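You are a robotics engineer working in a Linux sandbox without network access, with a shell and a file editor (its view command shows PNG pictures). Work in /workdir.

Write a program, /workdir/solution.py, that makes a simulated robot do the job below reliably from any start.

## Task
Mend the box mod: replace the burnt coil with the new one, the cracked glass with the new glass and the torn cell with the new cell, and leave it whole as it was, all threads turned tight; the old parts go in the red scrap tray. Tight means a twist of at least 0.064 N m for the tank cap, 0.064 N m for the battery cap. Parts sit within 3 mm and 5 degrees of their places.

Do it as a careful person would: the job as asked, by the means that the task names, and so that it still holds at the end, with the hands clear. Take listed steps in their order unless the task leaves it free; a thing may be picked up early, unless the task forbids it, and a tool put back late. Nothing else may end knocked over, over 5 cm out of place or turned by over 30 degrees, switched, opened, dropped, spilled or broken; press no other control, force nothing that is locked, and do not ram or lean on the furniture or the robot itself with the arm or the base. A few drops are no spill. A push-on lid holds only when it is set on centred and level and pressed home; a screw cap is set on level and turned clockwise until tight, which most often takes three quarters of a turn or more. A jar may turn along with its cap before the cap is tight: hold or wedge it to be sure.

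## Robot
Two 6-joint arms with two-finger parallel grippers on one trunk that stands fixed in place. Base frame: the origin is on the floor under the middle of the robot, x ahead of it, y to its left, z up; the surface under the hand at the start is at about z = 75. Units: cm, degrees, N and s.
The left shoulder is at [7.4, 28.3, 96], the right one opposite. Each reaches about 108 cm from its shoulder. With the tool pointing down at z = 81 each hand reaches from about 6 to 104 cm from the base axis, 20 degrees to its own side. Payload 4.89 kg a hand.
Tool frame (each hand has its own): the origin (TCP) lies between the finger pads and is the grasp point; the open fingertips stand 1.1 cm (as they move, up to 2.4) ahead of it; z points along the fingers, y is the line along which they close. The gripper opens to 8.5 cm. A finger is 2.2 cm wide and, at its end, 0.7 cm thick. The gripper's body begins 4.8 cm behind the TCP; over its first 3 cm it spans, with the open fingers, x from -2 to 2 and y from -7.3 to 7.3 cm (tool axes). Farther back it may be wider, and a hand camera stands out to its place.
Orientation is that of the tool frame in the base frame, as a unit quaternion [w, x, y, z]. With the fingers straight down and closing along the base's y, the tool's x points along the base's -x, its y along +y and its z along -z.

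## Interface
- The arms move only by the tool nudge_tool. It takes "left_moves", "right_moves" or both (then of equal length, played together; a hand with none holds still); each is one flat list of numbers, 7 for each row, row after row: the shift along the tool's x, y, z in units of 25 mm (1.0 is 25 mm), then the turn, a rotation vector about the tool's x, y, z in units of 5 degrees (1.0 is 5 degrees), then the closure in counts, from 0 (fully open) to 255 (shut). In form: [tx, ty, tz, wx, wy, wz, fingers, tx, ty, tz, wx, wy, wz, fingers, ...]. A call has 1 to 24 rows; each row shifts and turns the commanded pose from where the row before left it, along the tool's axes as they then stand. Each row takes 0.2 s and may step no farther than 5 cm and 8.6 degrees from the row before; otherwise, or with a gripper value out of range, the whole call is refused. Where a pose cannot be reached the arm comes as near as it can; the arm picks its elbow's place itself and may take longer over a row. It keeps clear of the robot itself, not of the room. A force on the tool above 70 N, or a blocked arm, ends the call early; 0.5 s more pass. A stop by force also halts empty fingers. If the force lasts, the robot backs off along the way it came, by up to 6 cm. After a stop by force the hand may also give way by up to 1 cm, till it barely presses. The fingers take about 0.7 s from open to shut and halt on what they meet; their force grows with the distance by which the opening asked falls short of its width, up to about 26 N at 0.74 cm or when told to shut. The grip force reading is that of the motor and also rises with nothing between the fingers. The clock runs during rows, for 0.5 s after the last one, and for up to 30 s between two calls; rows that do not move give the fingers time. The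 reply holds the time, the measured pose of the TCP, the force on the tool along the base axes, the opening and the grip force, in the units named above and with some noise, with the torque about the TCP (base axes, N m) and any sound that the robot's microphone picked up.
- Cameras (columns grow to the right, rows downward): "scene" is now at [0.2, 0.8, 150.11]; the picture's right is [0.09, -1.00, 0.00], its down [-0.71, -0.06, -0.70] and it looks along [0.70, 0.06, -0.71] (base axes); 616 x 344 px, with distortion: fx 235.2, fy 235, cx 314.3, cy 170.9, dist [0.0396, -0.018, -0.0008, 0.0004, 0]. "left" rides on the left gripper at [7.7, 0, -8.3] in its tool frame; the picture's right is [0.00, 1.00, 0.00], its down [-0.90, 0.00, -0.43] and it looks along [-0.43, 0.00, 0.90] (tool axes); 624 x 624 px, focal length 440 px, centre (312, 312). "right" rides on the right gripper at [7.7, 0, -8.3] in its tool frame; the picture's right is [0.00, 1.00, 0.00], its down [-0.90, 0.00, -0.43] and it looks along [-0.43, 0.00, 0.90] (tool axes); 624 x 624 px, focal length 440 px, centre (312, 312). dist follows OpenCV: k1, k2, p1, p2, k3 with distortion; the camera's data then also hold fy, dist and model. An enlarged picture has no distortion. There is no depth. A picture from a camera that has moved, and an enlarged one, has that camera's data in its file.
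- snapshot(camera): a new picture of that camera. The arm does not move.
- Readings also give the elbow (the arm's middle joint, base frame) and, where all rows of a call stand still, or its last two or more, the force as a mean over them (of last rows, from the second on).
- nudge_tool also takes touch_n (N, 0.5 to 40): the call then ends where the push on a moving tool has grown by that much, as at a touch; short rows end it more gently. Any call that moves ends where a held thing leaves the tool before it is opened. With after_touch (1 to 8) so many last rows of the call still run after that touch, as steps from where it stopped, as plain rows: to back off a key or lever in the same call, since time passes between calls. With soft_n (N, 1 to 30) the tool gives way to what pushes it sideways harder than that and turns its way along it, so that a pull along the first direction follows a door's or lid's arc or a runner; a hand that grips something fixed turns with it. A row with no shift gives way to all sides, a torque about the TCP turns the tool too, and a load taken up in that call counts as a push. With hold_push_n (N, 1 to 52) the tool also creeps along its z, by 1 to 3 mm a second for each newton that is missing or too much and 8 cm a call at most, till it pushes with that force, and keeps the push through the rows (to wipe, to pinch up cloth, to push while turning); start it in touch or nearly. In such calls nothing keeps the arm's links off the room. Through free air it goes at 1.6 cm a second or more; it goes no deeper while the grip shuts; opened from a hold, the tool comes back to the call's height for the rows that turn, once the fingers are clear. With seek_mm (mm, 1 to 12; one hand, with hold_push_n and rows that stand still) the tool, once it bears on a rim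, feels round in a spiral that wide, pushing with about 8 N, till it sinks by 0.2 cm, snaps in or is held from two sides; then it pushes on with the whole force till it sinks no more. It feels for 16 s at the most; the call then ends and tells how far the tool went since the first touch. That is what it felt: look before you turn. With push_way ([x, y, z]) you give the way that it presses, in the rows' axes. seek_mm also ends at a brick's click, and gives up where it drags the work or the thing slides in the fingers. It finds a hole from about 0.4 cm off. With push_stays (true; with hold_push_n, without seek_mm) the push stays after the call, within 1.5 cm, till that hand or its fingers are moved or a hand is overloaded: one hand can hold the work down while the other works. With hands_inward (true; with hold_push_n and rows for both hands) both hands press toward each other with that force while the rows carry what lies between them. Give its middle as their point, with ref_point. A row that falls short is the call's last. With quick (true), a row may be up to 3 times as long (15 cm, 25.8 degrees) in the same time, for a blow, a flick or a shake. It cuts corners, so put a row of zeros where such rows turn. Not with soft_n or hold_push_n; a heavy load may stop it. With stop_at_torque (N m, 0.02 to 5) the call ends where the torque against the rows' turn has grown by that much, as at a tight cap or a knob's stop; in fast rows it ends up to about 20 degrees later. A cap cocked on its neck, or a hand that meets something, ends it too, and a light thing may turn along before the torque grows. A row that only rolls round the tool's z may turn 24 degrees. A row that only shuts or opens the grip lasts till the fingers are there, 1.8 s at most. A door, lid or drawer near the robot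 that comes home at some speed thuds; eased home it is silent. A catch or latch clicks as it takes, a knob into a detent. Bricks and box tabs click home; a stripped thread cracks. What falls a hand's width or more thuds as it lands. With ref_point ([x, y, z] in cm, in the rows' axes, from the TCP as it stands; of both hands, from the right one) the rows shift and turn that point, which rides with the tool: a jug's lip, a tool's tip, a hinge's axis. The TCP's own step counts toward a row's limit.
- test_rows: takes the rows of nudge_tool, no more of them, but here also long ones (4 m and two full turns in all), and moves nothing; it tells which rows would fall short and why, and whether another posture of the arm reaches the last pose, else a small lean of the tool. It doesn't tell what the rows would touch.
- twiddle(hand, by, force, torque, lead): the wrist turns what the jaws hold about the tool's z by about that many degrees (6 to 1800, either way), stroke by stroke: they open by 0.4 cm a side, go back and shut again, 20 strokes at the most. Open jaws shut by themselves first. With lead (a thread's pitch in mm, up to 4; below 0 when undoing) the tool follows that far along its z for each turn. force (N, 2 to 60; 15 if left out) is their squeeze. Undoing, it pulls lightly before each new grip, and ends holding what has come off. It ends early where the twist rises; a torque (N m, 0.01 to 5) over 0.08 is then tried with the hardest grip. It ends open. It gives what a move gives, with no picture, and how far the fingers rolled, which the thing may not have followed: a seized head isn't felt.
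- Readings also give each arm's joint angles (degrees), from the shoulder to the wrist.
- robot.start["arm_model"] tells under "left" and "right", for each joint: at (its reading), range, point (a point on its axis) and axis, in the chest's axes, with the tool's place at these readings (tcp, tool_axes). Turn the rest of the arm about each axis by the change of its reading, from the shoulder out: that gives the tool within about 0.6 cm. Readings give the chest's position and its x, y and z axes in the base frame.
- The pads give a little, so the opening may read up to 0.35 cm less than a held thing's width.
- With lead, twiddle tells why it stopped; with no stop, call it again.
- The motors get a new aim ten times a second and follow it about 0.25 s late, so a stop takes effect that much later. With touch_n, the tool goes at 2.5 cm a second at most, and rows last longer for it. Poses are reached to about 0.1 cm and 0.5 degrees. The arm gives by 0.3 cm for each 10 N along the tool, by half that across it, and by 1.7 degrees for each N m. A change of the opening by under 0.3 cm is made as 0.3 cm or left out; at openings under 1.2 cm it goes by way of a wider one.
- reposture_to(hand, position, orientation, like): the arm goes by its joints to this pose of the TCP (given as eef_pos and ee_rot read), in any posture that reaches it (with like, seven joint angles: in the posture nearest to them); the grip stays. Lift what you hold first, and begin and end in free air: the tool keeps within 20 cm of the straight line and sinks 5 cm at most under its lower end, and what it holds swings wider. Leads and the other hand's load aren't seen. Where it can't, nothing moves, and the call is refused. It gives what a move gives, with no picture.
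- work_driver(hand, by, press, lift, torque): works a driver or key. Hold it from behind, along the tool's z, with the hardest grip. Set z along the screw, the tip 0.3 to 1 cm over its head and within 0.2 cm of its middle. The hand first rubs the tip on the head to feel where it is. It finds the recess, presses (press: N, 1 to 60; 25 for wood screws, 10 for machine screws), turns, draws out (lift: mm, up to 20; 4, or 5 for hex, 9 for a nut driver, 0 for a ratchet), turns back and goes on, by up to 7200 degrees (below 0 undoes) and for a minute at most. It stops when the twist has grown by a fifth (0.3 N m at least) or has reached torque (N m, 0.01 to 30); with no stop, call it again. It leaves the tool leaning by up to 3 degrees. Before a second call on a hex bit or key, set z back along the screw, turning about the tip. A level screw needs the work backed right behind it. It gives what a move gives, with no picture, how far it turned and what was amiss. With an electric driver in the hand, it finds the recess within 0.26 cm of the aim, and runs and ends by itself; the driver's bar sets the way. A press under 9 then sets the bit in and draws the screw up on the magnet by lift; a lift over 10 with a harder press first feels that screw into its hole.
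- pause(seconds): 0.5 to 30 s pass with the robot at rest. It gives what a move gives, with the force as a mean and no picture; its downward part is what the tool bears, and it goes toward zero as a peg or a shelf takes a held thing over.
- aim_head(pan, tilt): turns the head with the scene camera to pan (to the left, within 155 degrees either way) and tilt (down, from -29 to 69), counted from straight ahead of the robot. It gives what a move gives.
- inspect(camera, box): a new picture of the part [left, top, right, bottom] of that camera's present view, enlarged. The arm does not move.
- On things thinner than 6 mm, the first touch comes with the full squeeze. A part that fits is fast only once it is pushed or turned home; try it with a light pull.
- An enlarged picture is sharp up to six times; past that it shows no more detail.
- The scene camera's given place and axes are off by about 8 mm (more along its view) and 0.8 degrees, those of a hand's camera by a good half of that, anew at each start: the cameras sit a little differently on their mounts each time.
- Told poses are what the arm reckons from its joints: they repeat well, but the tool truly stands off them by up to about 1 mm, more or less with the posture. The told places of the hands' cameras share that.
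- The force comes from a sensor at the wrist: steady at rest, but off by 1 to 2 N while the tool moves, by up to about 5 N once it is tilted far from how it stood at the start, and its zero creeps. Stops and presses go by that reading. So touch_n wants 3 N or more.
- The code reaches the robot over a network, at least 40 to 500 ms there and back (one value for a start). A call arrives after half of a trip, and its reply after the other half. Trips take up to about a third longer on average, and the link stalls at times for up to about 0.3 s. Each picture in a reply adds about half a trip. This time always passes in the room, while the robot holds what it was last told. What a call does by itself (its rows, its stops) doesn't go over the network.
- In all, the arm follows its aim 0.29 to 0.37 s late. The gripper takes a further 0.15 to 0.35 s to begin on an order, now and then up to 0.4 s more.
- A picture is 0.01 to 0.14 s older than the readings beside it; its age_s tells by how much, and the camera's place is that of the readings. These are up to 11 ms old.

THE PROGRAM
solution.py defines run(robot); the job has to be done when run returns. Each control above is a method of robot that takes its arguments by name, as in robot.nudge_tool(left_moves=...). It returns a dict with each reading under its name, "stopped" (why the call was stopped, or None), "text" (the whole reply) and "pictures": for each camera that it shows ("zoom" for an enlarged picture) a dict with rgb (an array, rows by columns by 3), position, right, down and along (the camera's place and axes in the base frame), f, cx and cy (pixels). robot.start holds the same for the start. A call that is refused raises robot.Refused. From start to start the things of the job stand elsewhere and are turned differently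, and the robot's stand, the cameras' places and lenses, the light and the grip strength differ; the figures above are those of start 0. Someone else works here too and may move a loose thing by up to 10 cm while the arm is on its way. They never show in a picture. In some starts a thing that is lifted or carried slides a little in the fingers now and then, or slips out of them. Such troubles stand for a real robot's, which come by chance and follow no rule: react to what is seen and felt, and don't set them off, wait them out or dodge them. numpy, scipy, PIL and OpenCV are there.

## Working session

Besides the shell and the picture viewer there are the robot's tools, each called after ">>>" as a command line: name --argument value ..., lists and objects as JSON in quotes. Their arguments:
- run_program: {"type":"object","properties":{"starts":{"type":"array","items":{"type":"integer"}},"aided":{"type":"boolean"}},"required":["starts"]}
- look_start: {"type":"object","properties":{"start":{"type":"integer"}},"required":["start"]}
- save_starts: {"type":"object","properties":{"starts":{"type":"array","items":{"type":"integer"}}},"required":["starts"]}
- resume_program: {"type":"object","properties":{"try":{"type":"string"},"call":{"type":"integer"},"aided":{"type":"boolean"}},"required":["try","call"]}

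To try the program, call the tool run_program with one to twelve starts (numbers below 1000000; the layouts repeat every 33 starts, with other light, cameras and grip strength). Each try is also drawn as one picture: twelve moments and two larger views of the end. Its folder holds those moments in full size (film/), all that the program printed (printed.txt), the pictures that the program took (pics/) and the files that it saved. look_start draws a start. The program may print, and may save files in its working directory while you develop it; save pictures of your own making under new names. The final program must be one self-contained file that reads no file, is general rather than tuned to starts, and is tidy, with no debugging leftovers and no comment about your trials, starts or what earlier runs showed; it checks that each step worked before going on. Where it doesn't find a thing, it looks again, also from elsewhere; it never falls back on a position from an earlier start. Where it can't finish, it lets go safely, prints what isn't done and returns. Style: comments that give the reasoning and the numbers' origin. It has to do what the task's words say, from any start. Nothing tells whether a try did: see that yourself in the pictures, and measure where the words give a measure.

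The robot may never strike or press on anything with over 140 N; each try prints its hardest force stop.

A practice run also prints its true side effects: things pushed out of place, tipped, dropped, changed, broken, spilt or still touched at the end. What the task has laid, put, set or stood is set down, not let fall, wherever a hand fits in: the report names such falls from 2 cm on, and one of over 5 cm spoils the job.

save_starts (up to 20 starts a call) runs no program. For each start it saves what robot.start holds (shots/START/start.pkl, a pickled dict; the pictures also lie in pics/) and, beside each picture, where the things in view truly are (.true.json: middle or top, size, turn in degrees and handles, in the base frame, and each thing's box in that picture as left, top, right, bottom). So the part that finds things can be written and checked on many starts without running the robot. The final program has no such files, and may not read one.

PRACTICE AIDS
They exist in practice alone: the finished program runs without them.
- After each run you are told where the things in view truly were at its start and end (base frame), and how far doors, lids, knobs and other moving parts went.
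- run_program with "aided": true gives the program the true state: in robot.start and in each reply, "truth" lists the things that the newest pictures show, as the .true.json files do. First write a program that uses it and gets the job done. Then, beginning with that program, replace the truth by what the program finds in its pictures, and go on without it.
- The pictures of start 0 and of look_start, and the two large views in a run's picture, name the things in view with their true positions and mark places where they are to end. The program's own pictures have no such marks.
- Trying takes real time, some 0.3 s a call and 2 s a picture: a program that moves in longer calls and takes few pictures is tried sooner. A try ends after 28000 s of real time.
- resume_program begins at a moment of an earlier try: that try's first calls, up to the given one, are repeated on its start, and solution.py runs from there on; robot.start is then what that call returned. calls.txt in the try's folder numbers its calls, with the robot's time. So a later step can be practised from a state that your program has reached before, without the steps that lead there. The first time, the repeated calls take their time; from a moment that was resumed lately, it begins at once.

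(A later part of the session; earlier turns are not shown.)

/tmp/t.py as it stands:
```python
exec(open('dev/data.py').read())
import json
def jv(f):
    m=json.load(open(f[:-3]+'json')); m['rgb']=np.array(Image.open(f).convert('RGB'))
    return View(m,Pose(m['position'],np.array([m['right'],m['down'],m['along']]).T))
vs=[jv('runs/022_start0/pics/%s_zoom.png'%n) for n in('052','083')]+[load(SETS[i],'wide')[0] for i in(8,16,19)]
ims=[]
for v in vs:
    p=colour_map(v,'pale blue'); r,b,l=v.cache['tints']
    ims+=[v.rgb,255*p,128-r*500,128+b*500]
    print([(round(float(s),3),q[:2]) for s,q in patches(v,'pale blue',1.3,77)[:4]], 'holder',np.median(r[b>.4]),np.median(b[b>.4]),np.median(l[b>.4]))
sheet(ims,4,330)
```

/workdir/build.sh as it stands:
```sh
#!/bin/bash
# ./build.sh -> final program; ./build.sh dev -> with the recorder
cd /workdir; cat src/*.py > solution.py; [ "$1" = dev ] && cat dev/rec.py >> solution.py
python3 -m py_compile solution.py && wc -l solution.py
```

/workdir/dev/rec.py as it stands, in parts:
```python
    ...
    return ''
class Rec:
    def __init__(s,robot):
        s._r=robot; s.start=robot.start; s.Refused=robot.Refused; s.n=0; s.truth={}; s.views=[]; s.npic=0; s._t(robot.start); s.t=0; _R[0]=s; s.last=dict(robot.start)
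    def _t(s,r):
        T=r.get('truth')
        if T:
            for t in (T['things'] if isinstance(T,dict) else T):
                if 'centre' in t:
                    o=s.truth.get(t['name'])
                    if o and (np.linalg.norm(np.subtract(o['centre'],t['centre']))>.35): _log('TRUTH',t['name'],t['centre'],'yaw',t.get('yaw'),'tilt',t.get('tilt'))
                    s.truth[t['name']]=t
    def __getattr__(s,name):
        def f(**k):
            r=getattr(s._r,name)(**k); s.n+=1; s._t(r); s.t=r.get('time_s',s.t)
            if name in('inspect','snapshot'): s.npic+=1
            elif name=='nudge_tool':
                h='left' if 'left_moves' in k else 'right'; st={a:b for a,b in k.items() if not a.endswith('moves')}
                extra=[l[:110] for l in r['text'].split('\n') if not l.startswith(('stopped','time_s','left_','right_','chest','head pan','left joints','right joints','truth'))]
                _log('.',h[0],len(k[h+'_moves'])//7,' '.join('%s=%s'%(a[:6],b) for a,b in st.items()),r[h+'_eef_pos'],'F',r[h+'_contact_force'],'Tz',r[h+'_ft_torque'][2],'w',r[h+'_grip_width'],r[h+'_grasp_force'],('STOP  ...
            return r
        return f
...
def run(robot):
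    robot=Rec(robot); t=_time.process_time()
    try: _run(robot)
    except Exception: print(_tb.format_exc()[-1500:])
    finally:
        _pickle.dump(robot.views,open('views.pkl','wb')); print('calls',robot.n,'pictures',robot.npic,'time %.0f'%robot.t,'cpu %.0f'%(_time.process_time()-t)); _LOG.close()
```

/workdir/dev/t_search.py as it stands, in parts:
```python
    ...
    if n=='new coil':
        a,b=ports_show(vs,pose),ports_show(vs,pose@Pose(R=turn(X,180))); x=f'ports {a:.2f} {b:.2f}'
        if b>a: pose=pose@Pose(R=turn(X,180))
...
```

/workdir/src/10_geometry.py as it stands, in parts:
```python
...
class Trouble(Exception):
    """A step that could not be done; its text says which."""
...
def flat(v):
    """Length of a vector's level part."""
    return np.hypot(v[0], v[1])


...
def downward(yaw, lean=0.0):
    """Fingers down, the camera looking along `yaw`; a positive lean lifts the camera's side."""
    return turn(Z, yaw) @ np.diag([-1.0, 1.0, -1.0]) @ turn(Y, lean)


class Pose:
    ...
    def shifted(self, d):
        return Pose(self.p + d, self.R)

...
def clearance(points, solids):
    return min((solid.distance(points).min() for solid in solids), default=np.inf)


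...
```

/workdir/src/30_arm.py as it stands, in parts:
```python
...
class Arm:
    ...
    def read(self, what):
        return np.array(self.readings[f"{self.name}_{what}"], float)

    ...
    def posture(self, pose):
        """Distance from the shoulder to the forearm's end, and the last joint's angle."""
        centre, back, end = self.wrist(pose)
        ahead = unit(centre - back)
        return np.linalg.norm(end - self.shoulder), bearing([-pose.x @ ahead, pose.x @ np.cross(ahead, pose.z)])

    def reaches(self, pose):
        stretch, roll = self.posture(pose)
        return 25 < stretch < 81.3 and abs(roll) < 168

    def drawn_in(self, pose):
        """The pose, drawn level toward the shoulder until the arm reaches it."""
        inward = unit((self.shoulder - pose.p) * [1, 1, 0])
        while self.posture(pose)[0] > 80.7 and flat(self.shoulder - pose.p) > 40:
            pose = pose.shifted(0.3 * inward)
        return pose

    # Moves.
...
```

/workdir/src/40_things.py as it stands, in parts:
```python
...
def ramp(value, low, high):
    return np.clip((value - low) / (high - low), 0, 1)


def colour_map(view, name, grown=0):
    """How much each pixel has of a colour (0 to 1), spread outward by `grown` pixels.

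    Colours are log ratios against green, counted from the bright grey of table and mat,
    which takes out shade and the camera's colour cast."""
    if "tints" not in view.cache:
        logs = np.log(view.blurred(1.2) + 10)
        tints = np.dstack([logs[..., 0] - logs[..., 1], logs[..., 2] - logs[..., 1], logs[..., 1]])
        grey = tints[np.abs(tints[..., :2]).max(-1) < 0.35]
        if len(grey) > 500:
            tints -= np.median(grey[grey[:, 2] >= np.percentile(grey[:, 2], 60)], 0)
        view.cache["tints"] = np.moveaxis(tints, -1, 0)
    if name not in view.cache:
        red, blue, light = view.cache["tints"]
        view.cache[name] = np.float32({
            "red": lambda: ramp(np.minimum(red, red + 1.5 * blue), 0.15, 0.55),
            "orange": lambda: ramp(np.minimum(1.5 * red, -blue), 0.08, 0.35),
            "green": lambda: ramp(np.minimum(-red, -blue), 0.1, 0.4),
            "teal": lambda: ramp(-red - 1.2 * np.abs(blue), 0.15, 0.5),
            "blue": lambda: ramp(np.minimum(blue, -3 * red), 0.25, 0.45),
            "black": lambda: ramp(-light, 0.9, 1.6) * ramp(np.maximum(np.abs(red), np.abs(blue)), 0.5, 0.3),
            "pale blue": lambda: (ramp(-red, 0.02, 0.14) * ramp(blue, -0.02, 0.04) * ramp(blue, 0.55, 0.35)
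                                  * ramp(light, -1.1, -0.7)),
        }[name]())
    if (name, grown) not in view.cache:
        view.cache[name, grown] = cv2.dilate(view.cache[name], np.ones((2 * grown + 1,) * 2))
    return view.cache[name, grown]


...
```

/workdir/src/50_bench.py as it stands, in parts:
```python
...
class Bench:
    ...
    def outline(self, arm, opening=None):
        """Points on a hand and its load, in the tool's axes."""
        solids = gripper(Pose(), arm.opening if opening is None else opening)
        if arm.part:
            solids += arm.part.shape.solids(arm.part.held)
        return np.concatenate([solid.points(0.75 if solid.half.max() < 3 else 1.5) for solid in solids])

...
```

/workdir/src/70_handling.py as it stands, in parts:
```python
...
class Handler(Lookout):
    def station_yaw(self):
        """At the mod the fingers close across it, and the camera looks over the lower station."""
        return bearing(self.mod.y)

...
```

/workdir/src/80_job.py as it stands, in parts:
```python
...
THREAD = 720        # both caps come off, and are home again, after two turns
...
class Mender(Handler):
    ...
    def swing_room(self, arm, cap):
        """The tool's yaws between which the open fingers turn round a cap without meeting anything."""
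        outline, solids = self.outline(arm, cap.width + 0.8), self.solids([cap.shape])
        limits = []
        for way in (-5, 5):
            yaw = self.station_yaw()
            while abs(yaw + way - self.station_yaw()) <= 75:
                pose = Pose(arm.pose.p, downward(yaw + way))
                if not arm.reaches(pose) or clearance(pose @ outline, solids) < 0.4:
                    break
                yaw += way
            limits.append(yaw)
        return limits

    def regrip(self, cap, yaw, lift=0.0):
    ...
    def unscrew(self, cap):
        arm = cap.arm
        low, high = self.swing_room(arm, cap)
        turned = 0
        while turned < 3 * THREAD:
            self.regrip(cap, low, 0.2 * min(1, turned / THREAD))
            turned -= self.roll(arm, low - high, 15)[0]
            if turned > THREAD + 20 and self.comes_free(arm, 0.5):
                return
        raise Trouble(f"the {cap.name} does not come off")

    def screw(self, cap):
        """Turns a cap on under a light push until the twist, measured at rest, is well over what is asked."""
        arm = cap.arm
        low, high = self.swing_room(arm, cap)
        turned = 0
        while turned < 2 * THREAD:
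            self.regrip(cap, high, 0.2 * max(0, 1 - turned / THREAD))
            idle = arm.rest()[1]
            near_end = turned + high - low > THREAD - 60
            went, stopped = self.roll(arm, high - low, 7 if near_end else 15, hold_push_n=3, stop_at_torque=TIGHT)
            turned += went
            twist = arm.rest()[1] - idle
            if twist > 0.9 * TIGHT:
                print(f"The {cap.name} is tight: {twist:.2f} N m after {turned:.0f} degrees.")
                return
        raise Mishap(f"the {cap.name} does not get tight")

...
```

View /tmp/m.png

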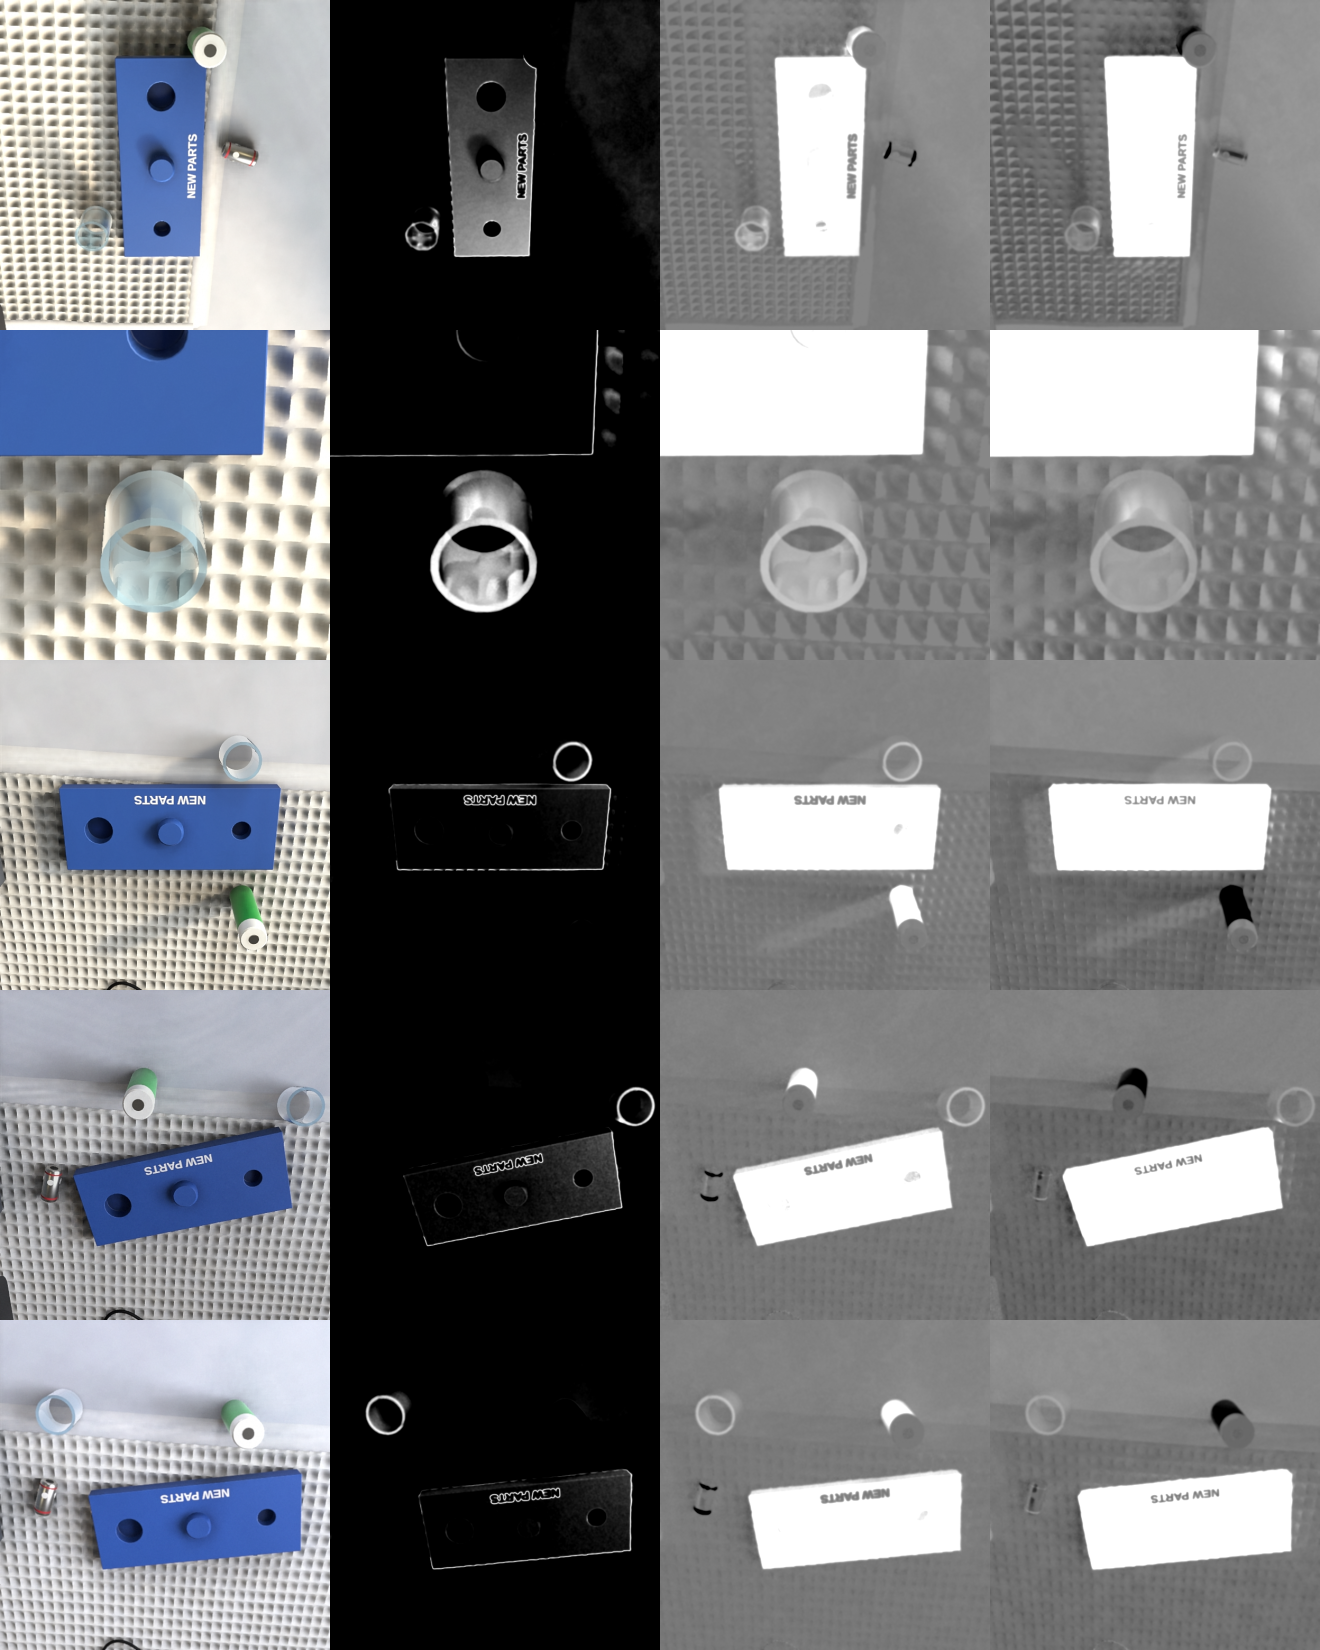

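```bash
cd /workdir && export OMP_NUM_THREADS=1 OPENBLAS_NUM_THREADS=1 && python3 - <<'E'
s=open('src/40_things.py').read()
s=s.replace('''            "pale blue": lambda: (ramp(-red, 0.02, 0.14) * ramp(blue, -0.02, 0.04) * ramp(blue, 0.55, 0.35)
                                  * ramp(light, -1.1, -0.7)),''','''            # The holder's deep blue pales at its edges, so its neighbourhood doesn't count.
            "pale blue": lambda: (ramp(-red, 0.02, 0.14) * ramp(blue, -0.04, 0.02) * ramp(light, -1.1, -0.7)
                                  * ramp(cv2.dilate(blue, np.ones((7, 7))), 0.44, 0.32)),''')
s=s.replace('view.cache["tints"] = np.moveaxis(tints, -1, 0)','view.cache["tints"] = cv2.split(tints)')
open('src/40_things.py','w').write(s)

s=open('src/80_job.py').read()
s=s.replace('''        outline, solids = self.outline(arm, cap.width + 0.8), self.solids([cap.shape])
        limits = []
        for way in (-5, 5):
            yaw = self.station_yaw()
            while abs(yaw + way - self.station_yaw()) <= 75:
                pose = Pose(arm.pose.p, downward(yaw + way))
                if not arm.reaches(pose) or clearance(pose @ outline, solids) < 0.4:
                    break
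                yaw += way
            limits.append(yaw)
        return limits
''','''        outline = self.outline(arm, cap.width + 0.8)
        solids = self.solids([part.shape for part in self.parts if part.home.p[1] == cap.home.p[1]])

        def free(yaw):
            pose = Pose(arm.pose.p, downward(yaw))
            return abs(arm.posture(pose)[1]) < 168 and clearance(pose @ outline, solids) > 0.45

        low, high = (self.station_yaw() + way * len(list(itertools.takewhile(free, self.station_yaw() + way * np.arange(1, 16))))
                     for way in (-5, 5))
        if high - low < 30:
            raise Trouble(f"the fingers have no room to turn the {cap.name}")
        return low, high
''')
s=s.replace('''        while turned < 3 * THREAD:
''','''        for _ in range(int(2 * THREAD / (high - low))):
''').replace('''        while turned < 2 * THREAD:
''','''        for _ in range(int(2 * THREAD / (high - low))):
''')
open('src/80_job.py','w').write(s)

s=open('src/30_arm.py').read()
s=s.replace('''        while self.posture(pose)[0] > 80.7 and flat(self.shoulder - pose.p) > 40:
            pose = pose.shifted(0.3 * inward)
        return pose
''','''        for _ in range(200):
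            if self.posture(pose)[0] > 81.0:
                pose = pose.shifted(0.3 * inward)
            else:
                break
        return pose
''')
open('src/30_arm.py','w').write(s)

s=open('dev/rec.py').read()
s=s.replace("            r=getattr(s._r,name)(**k); s.n+=1;","            if s.n>_CAP or _time.time()-_T0[0]>1500: raise _Dog()\n            r=getattr(s._r,name)(**k); s.n+=1;")
s=s.replace("class Rec:","class _Dog(BaseException): pass\n_CAP=1500; _T0=[_time.time()]\nclass Rec:")
s=s.replace("    robot=Rec(robot); t=_time.process_time()\n","""    robot=Rec(robot); t=_time.process_time(); _T0[0]=_time.time()
    try:
        import signal
        def _bark(*a): raise _Dog()
        signal.signal(signal.SIGALRM,_bark); signal.alarm(1600)
    except Exception as e: print('no alarm',e)
""").replace("    except Exception: print(_tb","    except BaseException: print(_tb").replace("'cpu %.0f'%(_time.process_time()-t))","'cpu %.0f'%(_time.process_time()-t),'wall %.0f'%(_time.time()-_T0[0]))")
open('dev/rec.py','w').write(s)
E
grep -n "while" src/*.py; python3 /tmp/t.py; python3 dev/t_seed.py | grep -o "glass.*| cell"; sed -i 's/pose@Pose(R=turn(X,180))/pose@FLIP/g' dev/t_search.py; python3 dev/t_search.py 'new glass'
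```

```text
src/80_job.py:31:        low, high = (self.station_yaw() + way * len(list(itertools.takewhile(free, self.station_yaw() + way * np.arange(1, 16))))
src/80_job.py:201:        while steps:
[(0.172, array([80.21, 27.34])), (0.054, array([73.  , 28.09])), (0.04, array([62.22, 25.2 ])), (0.022, array([68.43, 15.91]))] holder -0.3243971 0.47544003 -0.7342515
[(0.229, array([80.23, 26.93]))] holder -0.4303956 0.57126045 -0.8191366
[(0.097, array([80.39, 32.17])), (0.003, array([82.59, 25.13]))] holder -0.42144823 0.5587683 -0.8048401
[(0.099, array([85.85, 17.78])), (0.009, array([83.99,  7.2 ])), (0.007, array([89.72,  8.93]))] holder -0.37679434 0.52942467 -0.82217455
[(0.106, array([74.71, 14.34])), (0.01, array([73.78, 27.32])), (0.004, array([79.83, 25.03]))] holder -0.38585377 0.550848 -0.8169937
glass 0.273:0.3 0.020:8.4 0.014:15.6 | cell
glass 0.519:0.2 0.027:21.6 0.006:12.5 | cell
glass 0.299:0.5 0.028:15.9 0.011:11.3 | cell
glass 0.274:1.1 0.056:10.4 0.010:10.8 | cell
glass 0.438:0.2 0.056:5.9 | cell
glass 0.459:0.2 0.055:16.7 | cell
glass 0.325:0.1 0.018:12.6 0.018:5.7 | cell
glass 0.354:0.9 0.087:11.0 0.003:8.7 | cell
glass 0.097:0.8 0.003:7.0 | cell
glass 0.226:1.2 0.004:9.1 0.002:20.0 | cell
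glass 0.298:0.1 0.015:18.1 0.006:10.7 | cell
glass 0.287:0.2 0.096:12.7 | cell
glass 0.246:0.3 0.014:13.4 0.008:11.3 | cell
glass 0.343:0.3 0.040:17.6 0.006:11.0 | cell
glass 0.428:0.3 0.024:17.0 0.011:19.0 | cell
glass 0.271:0.4 0.016:12.9 0.007:19.1 | cell
glass 0.099:2.0 0.009:8.8 0.007:7.9 | cell
glass 0.440:0.0 0.007:10.3 | cell
glass 0.135:0.3 0.036:12.7 0.009:14.6 | cell
glass 0.106:0.5 0.010:12.5 0.004:11.5 | cell
33 [ 0.01 -0.01 -0.01] el -90.0 az 146 found 0.89 e 0.72 p 0.58 t 2.4 
 1 [-0.02  0.02 -0.12] el -0.0 az 89 found 0.77 e 0.57 p 0.87 t 2.4 
 2 [ 0.04 -0.14 -0.04] el -89.9 az -120 found 0.84 e 0.67 p 0.63 t 2.1 
 3 [ 0.01  0.05 -0.01] el -89.9 az 158 found 0.63 e 0.63 p 0.64 t 2.1 
 4 [0.01 0.08 0.01] el -0.0 az -177 found 0.78 e 0.50 p 0.82 t 2.3 
 5 [-0.03 -0.08 -0.  ] el -0.0 az 178 found 0.71 e 0.55 p 0.84 t 2.4 
 6 [0.   0.06 0.  ] el 89.8 az -12 found 0.78 e 0.58 p 0.71 t 2.1 
 7 [-0.07  0.08  0.04] el -89.9 az 124 found 0.90 e 0.70 p 0.83 t 2.2 
 8 [0.1  0.08 0.18] el 89.9 az -84 found 0.61 e 0.52 p 0.62 t 2.1 
 9 [-0.01  0.11  0.08] el 89.6 az 131 found 0.86 e 0.67 p 0.67 t 2.1 
10 [-0.04 -0.05  0.09] el 89.7 az -37 found 0.58 e 0.49 p 0.70 t 2.2 
11 [-0.   -0.03  0.  ] el -89.9 az 155 found 0.83 e 0.57 p 0.76 t 2.1 
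12 [-0.03 -0.07  0.07] el -89.9 az -74 found 0.80 e 0.59 p 0.70 t 2.3 
13 [0.01 0.04 0.08] el -89.9 az 44 found 0.77 e 0.60 p 0.78 t 2.4 
14 [ 0.17 -0.2   0.09] el -0.0 az 146 found 0.80 e 0.66 p 0.90 t 2.2 
15 [ 0.   -0.02  0.03] el -89.9 az -140 found 0.83 e 0.65 p 0.47 t 2.3 
16 [0.   0.03 0.14] el 78.3 az 179 found 0.65 e 0.54 p 0.75 t 2.2 
17 [0.1  0.04 0.  ] el -0.0 az -5 found 0.69 e 0.58 p 0.86 t 2.3 
18 [-0.05  0.08 -0.02] el 89.8 az -160 found 0.62 e 0.48 p 0.58 t 2.2 
19 [0.01 0.   0.02] el 89.8 az 159 found 0.73 e 0.59 p 0.60 t 2.3 
```

```bash
cd /workdir && ./build.sh dev
```

```text
1564 solution.py
```

>>> run_program --starts '[0]' --aided true

```text
start 0: the program ran to its end; ended at 778 s after 385 calls; force stops 0; side effects: mod body was pushed out of place; tank cap is still touched; picture: runs/023_start0/film.png
truly, at the start (base frame, cm): new glass middle [80.0, 26.9, 76.7], turned -86.0 degrees; new cell middle [72.1, 13.6, 78.5], turned 78.0 degrees; new coil middle [69.0, 21.4, 75.6], turned -19.0 degrees; tank cap middle [74.8, 4.7, 88.0], turned -90.0 degrees; battery cap middle [74.8, 0.9, 84.5], turned -90.0 degrees; cracked glass middle [74.8, 4.7, 85.9], turned -90.0 degrees; scrap tray top [76.2, -14.7, 75.7], turned -99.0 degrees; red scrap tray middle [76.2, -14.7, 76.5], turned -99.0 degrees; box mod middle [74.8, 2.8, 80.5], turned -90.0 degrees; service cradle middle [74.8, 2.8, 77.0], turned -90.0 degrees; new parts holder middle [74.8, 22.0, 76.3], turned -90.0 degrees; puff tester's pump knob middle [87.1, -44.0, 78.2], slid to -0.0 (shut 0.0, open 7.8); 12 V socket switch middle [96.4, 46.2, 80.7], turned to -12.0 degrees (shut -12.0, open 12.0)
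truly, at the end (base frame, cm): new glass middle [43.9, 49.9, 99.0], turned -133.0 degrees; new cell middle [72.1, 13.6, 78.5], turned 78.0 degrees; new coil middle [44.0, 49.9, 98.3], turned -80.0 degrees; tank cap middle [44.0, 49.9, 101.2], turned 143.0 degrees; battery cap middle [41.5, 52.7, 97.5], turned 132.0 degrees; cracked glass middle [76.7, -11.0, 77.1], turned -119.0 degrees; scrap tray top [76.2, -14.7, 75.7], turned -99.0 degrees; box mod middle [42.9, 51.3, 93.6], turned 132.0 degrees; battery test key middle [77.6, -63.4, 78.2], slid to -0.0 (shut 0.0, open 0.2)
truly, parts that move: puff tester's pump knob slides from 0 (shut) to 78 (open) mm: -0 at the start, -0 to -0 on the way, -0 at the end; 12 V socket switch turns from -12 (shut) to 12 (open) degrees: -12 at the start, -12 to -12 on the way, -12 at the end; blister cover turns from 0 (shut) to 120 (open) degrees: -0 at the start, -0 to -0 on the way, -0 at the end; kit box right flap turns from 0 (shut) to 100 (open) degrees: 14 at the start, 14 to 14 on the way, 14 at the end; kit box left flap turns from 0 (shut) to 100 (open) degrees: 66 at the start, 66 to 66 on the way, 66 at the end; battery test key slides from 0 (shut) to 2 (open) mm: -0 at the start, -0 to -0 on the way, -0 at the end
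Trying again: the tank cap does not get tight.
Stopped: the mod was lost from sight. Not done: screw on the tank cap, take off the battery cap, scrap the torn cell, fit the new cell, screw on the battery cap.
calls 385 pictures 64 time 778 cpu 127 wall 493
```

```bash
cd /workdir && grep -v " \. " runs/023_start0/log.txt | cut -c1-170 | sed -n '28,400p' | grep -v -E "roll (left|right)"
```

```text
  56   = identify True P[68.99 21.39 75.67] z[ 0.95 -0.32 -0.  ] 
  56  set_aside tank cap
  56   close_on tank cap ()
  56    choose_grip tank cap ()
  56    = choose_grip left tilt 0 P[74.8   4.69 89.85] z[ 0.  0. -1.] 
  60    check_mod v14
  60     fit (v14) found 0.54 moved [-0.04 -0.    0.  ] 
  60    = check_mod None [74.79  2.81 75.04] yaw -0.2 
  64   = close_on None held [-0.03  0.    1.77] 
  64   unscrew tank cap
  64    swing_room left tank cap
  64    = swing_room (14.82 144.82)  
  68    = roll (-130.16 False)  
  72    = roll (-129.77 False)  
  79    = roll (-129.99 False)  
  83    = roll (-129.88 False)  
  87    = roll (-130.05 False)  
  91    = roll (-130.24 False)  
  91    comes_free left 0.50
  92     TRUTH tank cap [74.8, 4.7, 88.6] yaw -30.0 tilt 0
  93    = comes_free True  
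  93   lift tank cap 0.86
  94    TRUTH tank cap [74.8, 4.7, 89.5] yaw -30.0 tilt 0
  96    check_hold tank cap v15
  96     fit (v15) found 0.58 moved [ 0.03 -0.02  0.06] paint 1.00
  96    = check_hold None held [0.01 0.   1.91] tilt 0.7 
  96   set_down tank cap ()
  97    TRUTH tank cap [60.8, -5.1, 87.8] yaw 156.0 tilt 1
  98    TRUTH tank cap [60.8, -5.1, 80.1] yaw 156.0 tilt 0
 100    check_hold tank cap v16
 100     fit (v16) found 0.67 moved [-0.03  0.02  0.07] paint 1.00
 100    = check_hold None held [0.04 0.   1.84] tilt 1.6 
 101    TRUTH tank cap [60.9, -5.2, 77.9] yaw 156.0 tilt 1
 102    TRUTH tank cap [60.9, -5.2, 76.9] yaw 156.0 tilt 2
 102    let_go tank cap
 104    = let_go P[60.85 -5.16 76.98] z[ 0.   -0.01  1.  ]  
 104  = set_aside True  
 104  scrap cracked glass
 104   close_on cracked glass ()
 104    choose_grip cracked glass ()
 104    = choose_grip left tilt 0 P[74.79  4.71 88.13] z[ 0.  0. -1.] 
 108    check_mod v17
 108     fit (v17) found 0.39 moved [-0.02  0.01  0.  ] 
 108    = check_mod None [74.71  2.76 75.04] yaw -0.4 
 113   = close_on None held [-0.01 -0.    2.35] 
 113   comes_free left 1.20
 114    TRUTH cracked glass [74.7, 4.7, 87.1] yaw -90.0 tilt 0
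 115   = comes_free True  
 115   lift cracked glass 1.23
 116    TRUTH cracked glass [74.7, 4.7, 88.3] yaw -90.0 tilt 0
 118    check_hold cracked glass v18
 118     fit (v18) found 0.82 moved [ 0.    0.05 -0.06] paint 0.59
 118    = check_hold None held [-0.06 -0.    2.4 ] tilt -0.2 
 118   set_down cracked glass ()
 119    TRUTH cracked glass [76.7, -11.1, 82.2] yaw -119.0 tilt 0
 121    fit_block v19 P[ 76.1  -14.61  75.04] z[0. 0. 1.]
 121     fit (v19) found 0.60 moved [0.04 0.05 0.  ] 
 121    = fit_block True  
 121    check_hold cracked glass v19
 121     fit (v19) found 0.59 moved [-0. -0. -0.] paint 0.91
 121    = check_hold None held [-0.06  0.    2.41] tilt -0.2 
 122    TRUTH cracked glass [76.7, -11.0, 78.1] yaw -119.0 tilt 1
 123    TRUTH cracked glass [76.7, -11.0, 77.1] yaw -119.0 tilt 1
 123    let_go cracked glass
 125    = let_go P[ 76.72 -10.99  77.12] z[-0. -0.  1.]  
 125   check_part cracked glass left
 127    fit (v20) found 0.83 moved [ 0.02 -0.   -0.03] paint 0.83
 127   = check_part None P[ 76.75 -10.99  77.12] z[ 0. -0.  1.] 
 127  = scrap False  
 127  scrap cracked glass
 127  = scrap True  
 127  scrap burnt coil
 127   close_on burnt coil ()
 127    choose_grip burnt coil ()
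 127    = choose_grip left tilt 0 P[74.72  4.66 87.71] z[ 0.  0. -1.] 
 131    check_mod v21
 131     fit (v21) found 0.45 moved [ 0.01 -0.01  0.  ] 
 131    = check_mod None [74.74  2.77 75.04] yaw -0.9 
 136   = close_on None held [-0.    0.    2.71] 
 136   comes_free left 1.20
 137    TRUTH burnt coil [74.8, 4.7, 86.4] yaw -89.0 tilt 0
 138   = comes_free True  
 138   lift burnt coil 0.24
 141    check_hold burnt coil v22
 141     fit (v22) found 0.38 moved [ 0.    0.02 -0.01] paint 0.38
 141    = check_hold None held [-0.12 -0.    2.81] tilt -4.3 
 141   set_down burnt coil ()
 142    TRUTH burnt coil [75.4, -18.2, 82.2] yaw 151.0 tilt 5
 144    fit_block v23 P[ 76.14 -14.55  75.04] z[0. 0. 1.]
 144     fit (v23) found 0.67 moved [-0.17 -0.01  0.  ] 
 144    = fit_block True  
 144    check_hold burnt coil v23
 144     fit (v23) found 0.28 moved [-0.04  0.02 -0.04] paint 0.21
 144    = check_hold None held [-0.07 -0.    2.85] tilt -3.8 
 145    TRUTH burnt coil [75.4, -17.9, 78.1] yaw 152.0 tilt 4
 146    TRUTH burnt coil [75.3, -18.0, 77.0] yaw 152.0 tilt 4
 146    let_go burnt coil
 148    = let_go P[ 75.37 -18.06  76.94] z[ 0. -0.  1.]  
 148   check_part burnt coil left
 150    fit (v24) found 0.64 moved [ 0.01 -0.01  0.01] paint 0.41
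 150   = check_part None P[ 75.37 -18.08  77.05] z[-0.  0.  1.] 
 150  = scrap False  
 150  scrap burnt coil
 150  = scrap True  
 150  fit new coil
 150   close_on new coil ()
 150    choose_grip new coil ()
 150    = choose_grip left tilt 52 P[70.42 21.35 78.06] z[-0.63  0.07 -0.78] 
 153    check_part new coil left
 155     fit (v25) found 0.85 moved [-0.02  0.06 -0.01] paint 0.95
 155    = check_part None P[69.06 21.35 75.66] z[ 0.95 -0.32  0.  ] 
 159   = close_on None held [ 0.42 -0.    2.77] 
 159   lift new coil 2.00
 160    TRUTH new coil [69.0, 21.4, 77.6] yaw 84.0 tilt 90
 162    check_hold new coil v26
 162     fit (v26) found 0.83 moved [ 0.03 -0.01  0.01] paint 0.78
 162    = check_hold None held [ 0.44 -0.    2.74] tilt 51.5 
 162   set_down new coil ()
 163    TRUTH new coil [62.1, 13.1, 85.6] yaw -31.0 tilt 29
 164    TRUTH new coil [60.8, 10.8, 79.3] yaw -65.0 tilt 1
 166    check_hold new coil v27
 166     fit (v27) found 0.70 moved [-0.01  0.04 -0.03] paint 0.92
 166    = check_hold None held [ 0.54 -0.    2.59] tilt 51.2 
 167    TRUTH new coil [60.7, 10.8, 77.1] yaw -50.0 tilt 1
 168    TRUTH new coil [60.7, 10.8, 76.3] yaw -50.0 tilt 1
 168    let_go new coil
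 170    = let_go P[60.74 10.72 76.62] z[0. 0. 1.]  
 170  = fit False  
 170  fit new coil
 170   close_on new coil ()
 170    choose_grip new coil ()
 170    = choose_grip left tilt 0 P[60.74 10.72 78.81] z[-0. -0. -1.] 
 172    check_part new coil left
 174     fit (v28) found 0.80 moved [ 0.01 -0.02  0.01] paint 1.00
 174    = check_part None P[60.65 10.8  76.36] z[0. 0. 1.] 
 178   = close_on None held [ 0.04 -0.    2.4 ] 
 178   lift new coil 2.00
 179    TRUTH new coil [60.6, 10.8, 78.3] yaw -50.0 tilt 0
 181    check_hold new coil v29
 181     fit (v29) found 0.89 moved [-0.01  0.    0.04] paint 1.00
 181    = check_hold None held [0.05 0.   2.37] tilt 0.3 
 181   lower_onto_mod new coil 0.10
 182    TRUTH new coil [74.8, 4.7, 89.1] yaw 53.0 tilt 1
 184    check_hold new coil v30
 184     fit (v30) found 0.77 moved [-0.   -0.02  0.04] paint 0.94
 184    = check_hold None held [ 0.08 -0.    2.33] tilt 0.5 
 184    check_mod v30
 184     fit (v30) found 0.47 moved [-0.01  0.02  0.  ] 
 184    = check_mod None [74.75  2.81 75.04] yaw -1.2 
 185    TRUTH new coil [74.8, 4.7, 86.5] yaw 53.0 tilt 1
 190    TRUTH new coil [74.8, 4.8, 86.1] yaw 53.0 tilt 1
 191    TRUTH new coil [74.7, 4.6, 85.3] yaw 57.0 tilt 1
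 191   let_go new coil
 193   = let_go P[74.68  4.56 85.4 ] z[-0.01 -0.01  1.  ]  
 193   press_coil left
 197  = fit True  
 197  fit new glass
 197   close_on new glass ()
 197    choose_grip new glass ()
 197    = choose_grip left tilt 0 P[80.01 26.88 78.91] z[ 0. -0. -1.] 
 199    check_part new glass left
 201     fit (v31) found 0.83 moved [ 0.02  0.04 -0.03] paint 0.63
 201    = check_part None P[80.03 26.92 76.7 ] z[-0.  0.  1.] 
 205   = close_on None held [-0.01 -0.    2.13] 
 205   lift new glass 2.00
 206    TRUTH new glass [80.0, 26.9, 78.7] yaw -85.0 tilt 0
 208    check_hold new glass v32
 208     fit (v32) found 0.85 moved [-0.01 -0.    0.01] paint 0.69
 208    = check_hold None held [0.   0.   2.12] tilt -0.1 
 208   lower_onto_mod new glass 0.00
 209    TRUTH new glass [74.7, 4.8, 91.0] yaw 3.0 tilt 0
 211    check_hold new glass v33
 211     fit (v33) found 0.86 moved [-0. -0.  0.] paint 0.41
 211    = check_hold None held [ 0.01 -0.    2.12] tilt -0.2 
 211    check_mod v33
 211     fit (v33) found 0.60 moved [ 0.05 -0.    0.  ] 
 211    = check_mod None [74.82  2.75 75.04] yaw -0.1 
 212    TRUTH new glass [74.9, 4.6, 88.4] yaw 4.0 tilt 0
 217    TRUTH new glass [74.9, 4.7, 85.9] yaw 4.0 tilt 0
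 217   let_go new glass
 219   = let_go P[74.84  4.73 85.92] z[-0.   -0.01  1.  ]  
 219  = fit True  
 219  fit tank cap
 219   close_on tank cap ()
 219    choose_grip tank cap ()
 219    = choose_grip left tilt 0 P[60.85 -5.16 78.77] z[ 0. -0. -1.] 
 221    check_part tank cap left
 223     fit (v34) found 0.56 moved [-0.04  0.01 -0.  ] paint 0.93
 223    = check_part None P[60.81 -5.15 76.96] z[-0.  0.  1.] 
 231   = close_on None held [0.04 0.   1.84] 
 231   lift tank cap 2.00
 232    TRUTH tank cap [60.8, -5.2, 78.8] yaw 156.0 tilt 0
 234    check_hold tank cap v35
 234     fit (v35) found 0.66 moved [ 0.   -0.    0.02] paint 1.00
 234    = check_hold None held [0.04 0.   1.82] tilt 1.6 
 234   lower_onto_mod tank cap 0.25
 235    TRUTH tank cap [74.8, 4.7, 92.1] yaw -84.0 tilt 1
 237    check_hold tank cap v36
 237     fit (v36) found 0.63 moved [ 0.    0.05 -0.01] paint 0.79
 237    = check_hold None held [-0.01 -0.    1.93] tilt 0.4 
 237    check_mod v36
 237     fit (v36) found 0.45 moved [-0.01 -0.    0.  ] 
 237    = check_mod None [74.83  2.76 75.04] yaw -0.2 
 238    TRUTH tank cap [74.8, 4.6, 89.7] yaw -83.0 tilt 0
 243    TRUTH tank cap [74.8, 4.6, 88.2] yaw -84.0 tilt 0
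 243   screw tank cap
 243    swing_room left tank cap
 243    = swing_room (14.84 144.84)  
 248    = roll (130.27 False)  
 255    = roll (130.02 False)  
 261    = roll (130.27 False)  
 267    = roll (129.92 False)  
 277    = roll (130.25 False)  
 287    = roll (62.34 True)  
 293    = roll (3.73 True)  
 299    = roll (4.13 True)  
 305    = roll (2.75 True)  
 311    = roll (5.94 True)  
 317    = roll (4.96 True)  
 318    !! Mishap('the tank cap does not get tight')
 318   !! Mishap('the tank cap does not get tight')
 318  fit tank cap
 318   lower_onto_mod tank cap 0.25
 319    TRUTH new glass [74.9, 4.7, 90.2] yaw -45.0 tilt 0
 319    TRUTH new coil [74.9, 4.7, 89.5] yaw 9.0 tilt 0
 319    TRUTH tank cap [74.9, 4.7, 92.4] yaw -128.0 tilt 0
 319    TRUTH battery cap [72.0, 2.2, 88.8] yaw -139.0 tilt 0
 319    TRUTH box mod [73.4, 3.4, 84.8] yaw -139.0 tilt 0
 321    check_hold tank cap v37
 321     fit (v37) found 0.51 moved [-0.    0.02 -0.01] paint 0.90
 321    = check_hold None held [-0.13 -0.    1.83] tilt 4.7 
 321    check_mod v37
 321     fit (v37) found 0.18 moved [-0.   -0.01  0.  ] 
 321     find_mod [74.83  2.76 81.54]
 322      TRUTH new glass [71.8, 1.9, 98.9] yaw -120.0 tilt 0
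 322      TRUTH new coil [71.8, 2.0, 98.2] yaw -67.0 tilt 0
 322      TRUTH tank cap [71.8, 2.0, 101.0] yaw 156.0 tilt 0
 322      TRUTH battery cap [68.7, 4.2, 97.4] yaw 145.0 tilt 0
 322      TRUTH box mod [70.2, 3.1, 93.5] yaw 145.0 tilt 0
 325      TRUTH new glass [72.5, 4.9, 91.9] yaw -135.0 tilt 1
 325      TRUTH new coil [72.5, 5.0, 91.2] yaw -82.0 tilt 1
 325      TRUTH tank cap [72.4, 5.0, 94.0] yaw 142.0 tilt 1
 325      TRUTH battery cap [70.0, 7.9, 90.4] yaw 130.0 tilt 1
 325      TRUTH box mod [71.3, 6.4, 86.5] yaw 130.0 tilt 1
 328      TRUTH new glass [74.9, 1.8, 91.9] yaw -60.0 tilt 0
 328      TRUTH new coil [74.9, 1.9, 91.2] yaw -7.0 tilt 0
 328      TRUTH tank cap [74.9, 1.9, 94.0] yaw -144.0 tilt 0
 328      TRUTH battery cap [71.4, 0.3, 90.5] yaw -155.0 tilt 0
 328      TRUTH box mod [73.1, 1.1, 86.5] yaw -155.0 tilt 0
 330      fit (v39 v40) found 0.23 moved [-0.06 -0.02  0.04] 
 330      fit (v39 v40) found 0.22 moved [-0.07 -0.06  0.16] 
 330      fit (v39 v40) found 0.24 moved [ 0.02  0.03 -0.09] 
 330      fit (v39 v40) found 0.25 moved [ 0.03  0.01 -0.11] 
 330      fit (v39 v40) found 0.22 moved [-0.03 -0.01  0.03] 
 330      fit (v39 v40) found 0.20 moved [ 0.04  0.   -0.04] 
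 330      fit (v39 v40) found 0.19 moved [ 0.05  0.03 -0.09] 
 330      fit (v39 v40) found 0.20 moved [-0.03 -0.02  0.1 ] 
 330      fit (v39 v40) found 0.23 moved [ 0.03 -0.   -0.04] 
 330      fit (v39 v40) found 0.21 moved [ 0.1   0.02 -0.18] 
 330      fit (v39 v40) found 0.24 moved [ 0.16  0.1  -0.24] 
 330      fit (v39 v40) found 0.26 moved [-0.05 -0.07  0.08] 
 330      fit (v39 v40) found 0.24 moved [-0.02  0.03  0.14] 
 330      fit (v39 v40) found 0.24 moved [ 0.06 -0.01 -0.  ] 
 330      fit (v39 v40) found 0.22 moved [ 0.11  0.03 -0.18] 
 330      fit (v39 v40) found 0.21 moved [-0.01  0.   -0.01] 
 330      fit (v39 v40) found 0.24 moved [ 0.05  0.05 -0.06] 
 330      fit (v39 v40) found 0.26 moved [ 0.03 -0.01 -0.01] 
 330      fit (v39 v40) found 0.25 moved [-0.04 -0.05  0.21] 
 330      fit (v39 v40) found 0.23 moved [0.01 0.06 0.01] 
 330      fit (v39 v40) found 0.20 moved [0.01 0.01 0.02] 
 330      fit (v39 v40) found 0.22 moved [ 0.   -0.01 -0.02] 
 330      fit (v39 v40) found 0.21 moved [0.04 0.03 0.01] 
 330      fit (v39 v40) found 0.23 moved [ 0.03  0.05 -0.09] 
 330      fit (v39 v40) found 0.24 moved [0.05 0.04 0.  ] 
 330      fit (v39 v40) found 0.22 moved [ 0.1   0.07 -0.13] 
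 330      fit (v39 v40) found 0.19 moved [-0.04  0.01  0.15] 
 330      fit (v39 v40) found 0.23 moved [ 0.03  0.05 -0.07] 
 330      fit (v39 v40) found 0.20 moved [-0.06  0.01  0.02] 
 330      fit (v39 v40) found 0.23 moved [ 0.05  0.05 -0.17] 
 330      fit (v39 v40) found 0.19 moved [ 0.    0.03 -0.08] 
 330      fit (v39 v40) found 0.22 moved [-0.04 -0.03  0.09] 
 330      fit (v39 v40) found 0.20 moved [ 0.01  0.04 -0.06] 
 330      fit (v39 v40) found 0.23 moved [-0.01  0.    0.16] 
 330      fit (v39 v40) found 0.19 moved [-0.01 -0.03  0.05] 
 330      fit (v39 v40) found 0.23 moved [ 0.02  0.03 -0.07] 
 330      fit (v39 v40) found 0.23 moved [-0.05 -0.01  0.03] 
 330      fit (v39 v40) found 0.26 moved [ 0.03 -0.01  0.03] 
 330      fit (v39 v40) found 0.18 moved [ 0.04  0.04 -0.05] 
 330      fit (v39 v40) found 0.29 moved [ 0.01 -0.04  0.02] 
 330      fit (v39 v40) found 0.26 moved [ 0.08  0.08 -0.13] 
 330      fit (v39 v40) found 0.17 moved [ 0.11  0.05 -0.12] 
 330      fit (v39 v40) found 0.22 moved [-0.    0.05 -0.03] 
 330      fit (v39 v40) found 0.26 moved [ 0.08  0.05 -0.1 ] 
 330      fit (v39 v40) found 0.29 moved [-0.   -0.    0.02] 
 330     = find_mod False [74.83  2.76 75.04] yaw -0.2 (15s)
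 330     find_mod [86.83  2.76 81.54]
 331      TRUTH new glass [82.0, 2.2, 98.9] yaw -104.0 tilt 1
 331      TRUTH new coil [82.0, 2.3, 98.2] yaw -51.0 tilt 1
 331      TRUTH tank cap [81.9, 2.3, 101.0] yaw 172.0 tilt 1
 331      TRUTH battery cap [78.4, 3.5, 97.4] yaw 161.0 tilt 1
 331      TRUTH box mod [80.2, 2.9, 93.5] yaw 161.0 tilt 1
 334      TRUTH new glass [82.3, 6.5, 91.9] yaw -135.0 tilt 1
 334      TRUTH new coil [82.3, 6.6, 91.2] yaw -81.0 tilt 1
 334      TRUTH tank cap [82.3, 6.6, 94.0] yaw 142.0 tilt 1
 334      TRUTH battery cap [79.9, 9.5, 90.4] yaw 131.0 tilt 1
 334      TRUTH box mod [81.1, 8.0, 86.5] yaw 131.0 tilt 1
 337      TRUTH new glass [84.7, 9.6, 91.9] yaw 150.0 tilt 1
 337      TRUTH new coil [84.7, 9.6, 91.2] yaw -156.0 tilt 1
 337      TRUTH tank cap [84.7, 9.6, 94.0] yaw 67.0 tilt 1
 337      TRUTH battery cap [86.9, 12.7, 90.4] yaw 56.0 tilt 1
 337      TRUTH box mod [85.9, 11.1, 86.5] yaw 56.0 tilt 1
 339      fit (v42 v43) found 0.17 moved [ 0.   -0.06 -0.05] 
 339      fit (v42 v43) found 0.25 moved [-0.01  0.    0.05] 
 339      fit (v42 v43) found 0.21 moved [ 0.02 -0.01  0.06] 
 339      fit (v42 v43) found 0.24 moved [0.   0.06 0.1 ] 
 339      fit (v42 v43) found 0.20 moved [-0.04  0.01  0.11] 
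 339      fit (v42 v43) found 0.28 moved [ 0.06  0.02 -0.01] 
 339      fit (v42 v43) found 0.20 moved [-0.04 -0.02  0.03] 
 339      fit (v42 v43) found 0.26 moved [0.   0.06 0.1 ] 
 339      fit (v42 v43) found 0.20 moved [-0.02 -0.02  0.04] 
 339      fit (v42 v43) found 0.34 moved [ 0.02  0.03 -0.01] 
 339      fit (v42 v43) found 0.20 moved [0.02 0.03 0.07] 
 339      fit (v42 v43) found 0.28 moved [-0.07  0.06  0.21] 
 339      fit (v42 v43) found 0.21 moved [-0.02 -0.01  0.08] 
 339      fit (v42 v43) found 0.28 moved [-0.    0.01 -0.03] 
 339      fit (v42 v43) found 0.19 moved [-0.01 -0.04 -0.01] 
 339      fit (v42 v43) found 0.23 moved [ 0.04 -0.01 -0.03] 
 339      fit (v42 v43) found 0.20 moved [-0.02  0.01  0.1 ] 
 339      fit (v42 v43) found 0.23 moved [-0.05  0.06  0.05] 
 339      fit (v42 v43) found 0.26 moved [ 0.04 -0.06 -0.14] 
 339      fit (v42 v43) found 0.23 moved [ 0.01 -0.   -0.08] 
 339      fit (v42 v43) found 0.27 moved [ 0.07 -0.06 -0.07] 
 339      fit (v42 v43) found 0.22 moved [ 0.01 -0.06 -0.07] 
 339      fit (v42 v43) found 0.31 moved [ 0.04  0.04 -0.06] 
 339      fit (v42 v43) found 0.23 moved [0.01 0.03 0.1 ] 
 339      fit (v42 v43) found 0.29 moved [0.07 0.01 0.01] 
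 339      fit (v42 v43) found 0.25 moved [0.03 0.06 0.1 ] 
 339      fit (v42 v43) found 0.30 moved [ 0.03 -0.    0.01] 
 339      fit (v42 v43) found 0.24 moved [-0.03  0.02  0.1 ] 
 339      fit (v42 v43) found 0.23 moved [ 0.04 -0.02 -0.04] 
 339      fit (v42 v43) found 0.21 moved [-0.01  0.05  0.  ] 
 339      fit (v42 v43) found 0.23 moved [ 0.03 -0.02 -0.11] 
 339      fit (v42 v43) found 0.28 moved [ 0.01 -0.05  0.  ] 
 339      fit (v42 v43) found 0.28 moved [ 0.06 -0.01 -0.07] 
 339      fit (v42 v43) found 0.22 moved [ 0.05 -0.07 -0.09] 
 339      fit (v42 v43) found 0.27 moved [ 0.04 -0.   -0.05] 
 339      fit (v42 v43) found 0.23 moved [ 0.03 -0.02  0.02] 
 339      fit (v42 v43) found 0.30 moved [0.05 0.05 0.09] 
 339      fit (v42 v43) found 0.24 moved [-0.05  0.03  0.23] 
 339      fit (v42 v43) found 0.28 moved [0.01 0.01 0.18] 
 339      fit (v42 v43) found 0.21 moved [-0.04  0.04  0.16] 
 339      fit (v42 v43) found 0.24 moved [-0.01  0.01  0.09] 
 339      fit (v42 v43) found 0.23 moved [-0.08  0.03  0.14] 
 339      fit (v42 v43) found 0.24 moved [-0.03  0.02  0.03] 
 339      fit (v42 v43) found 0.23 moved [ 0.04 -0.05  0.  ] 
 339      fit (v42 v43) found 0.22 moved [0.01 0.03 0.04] 
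```

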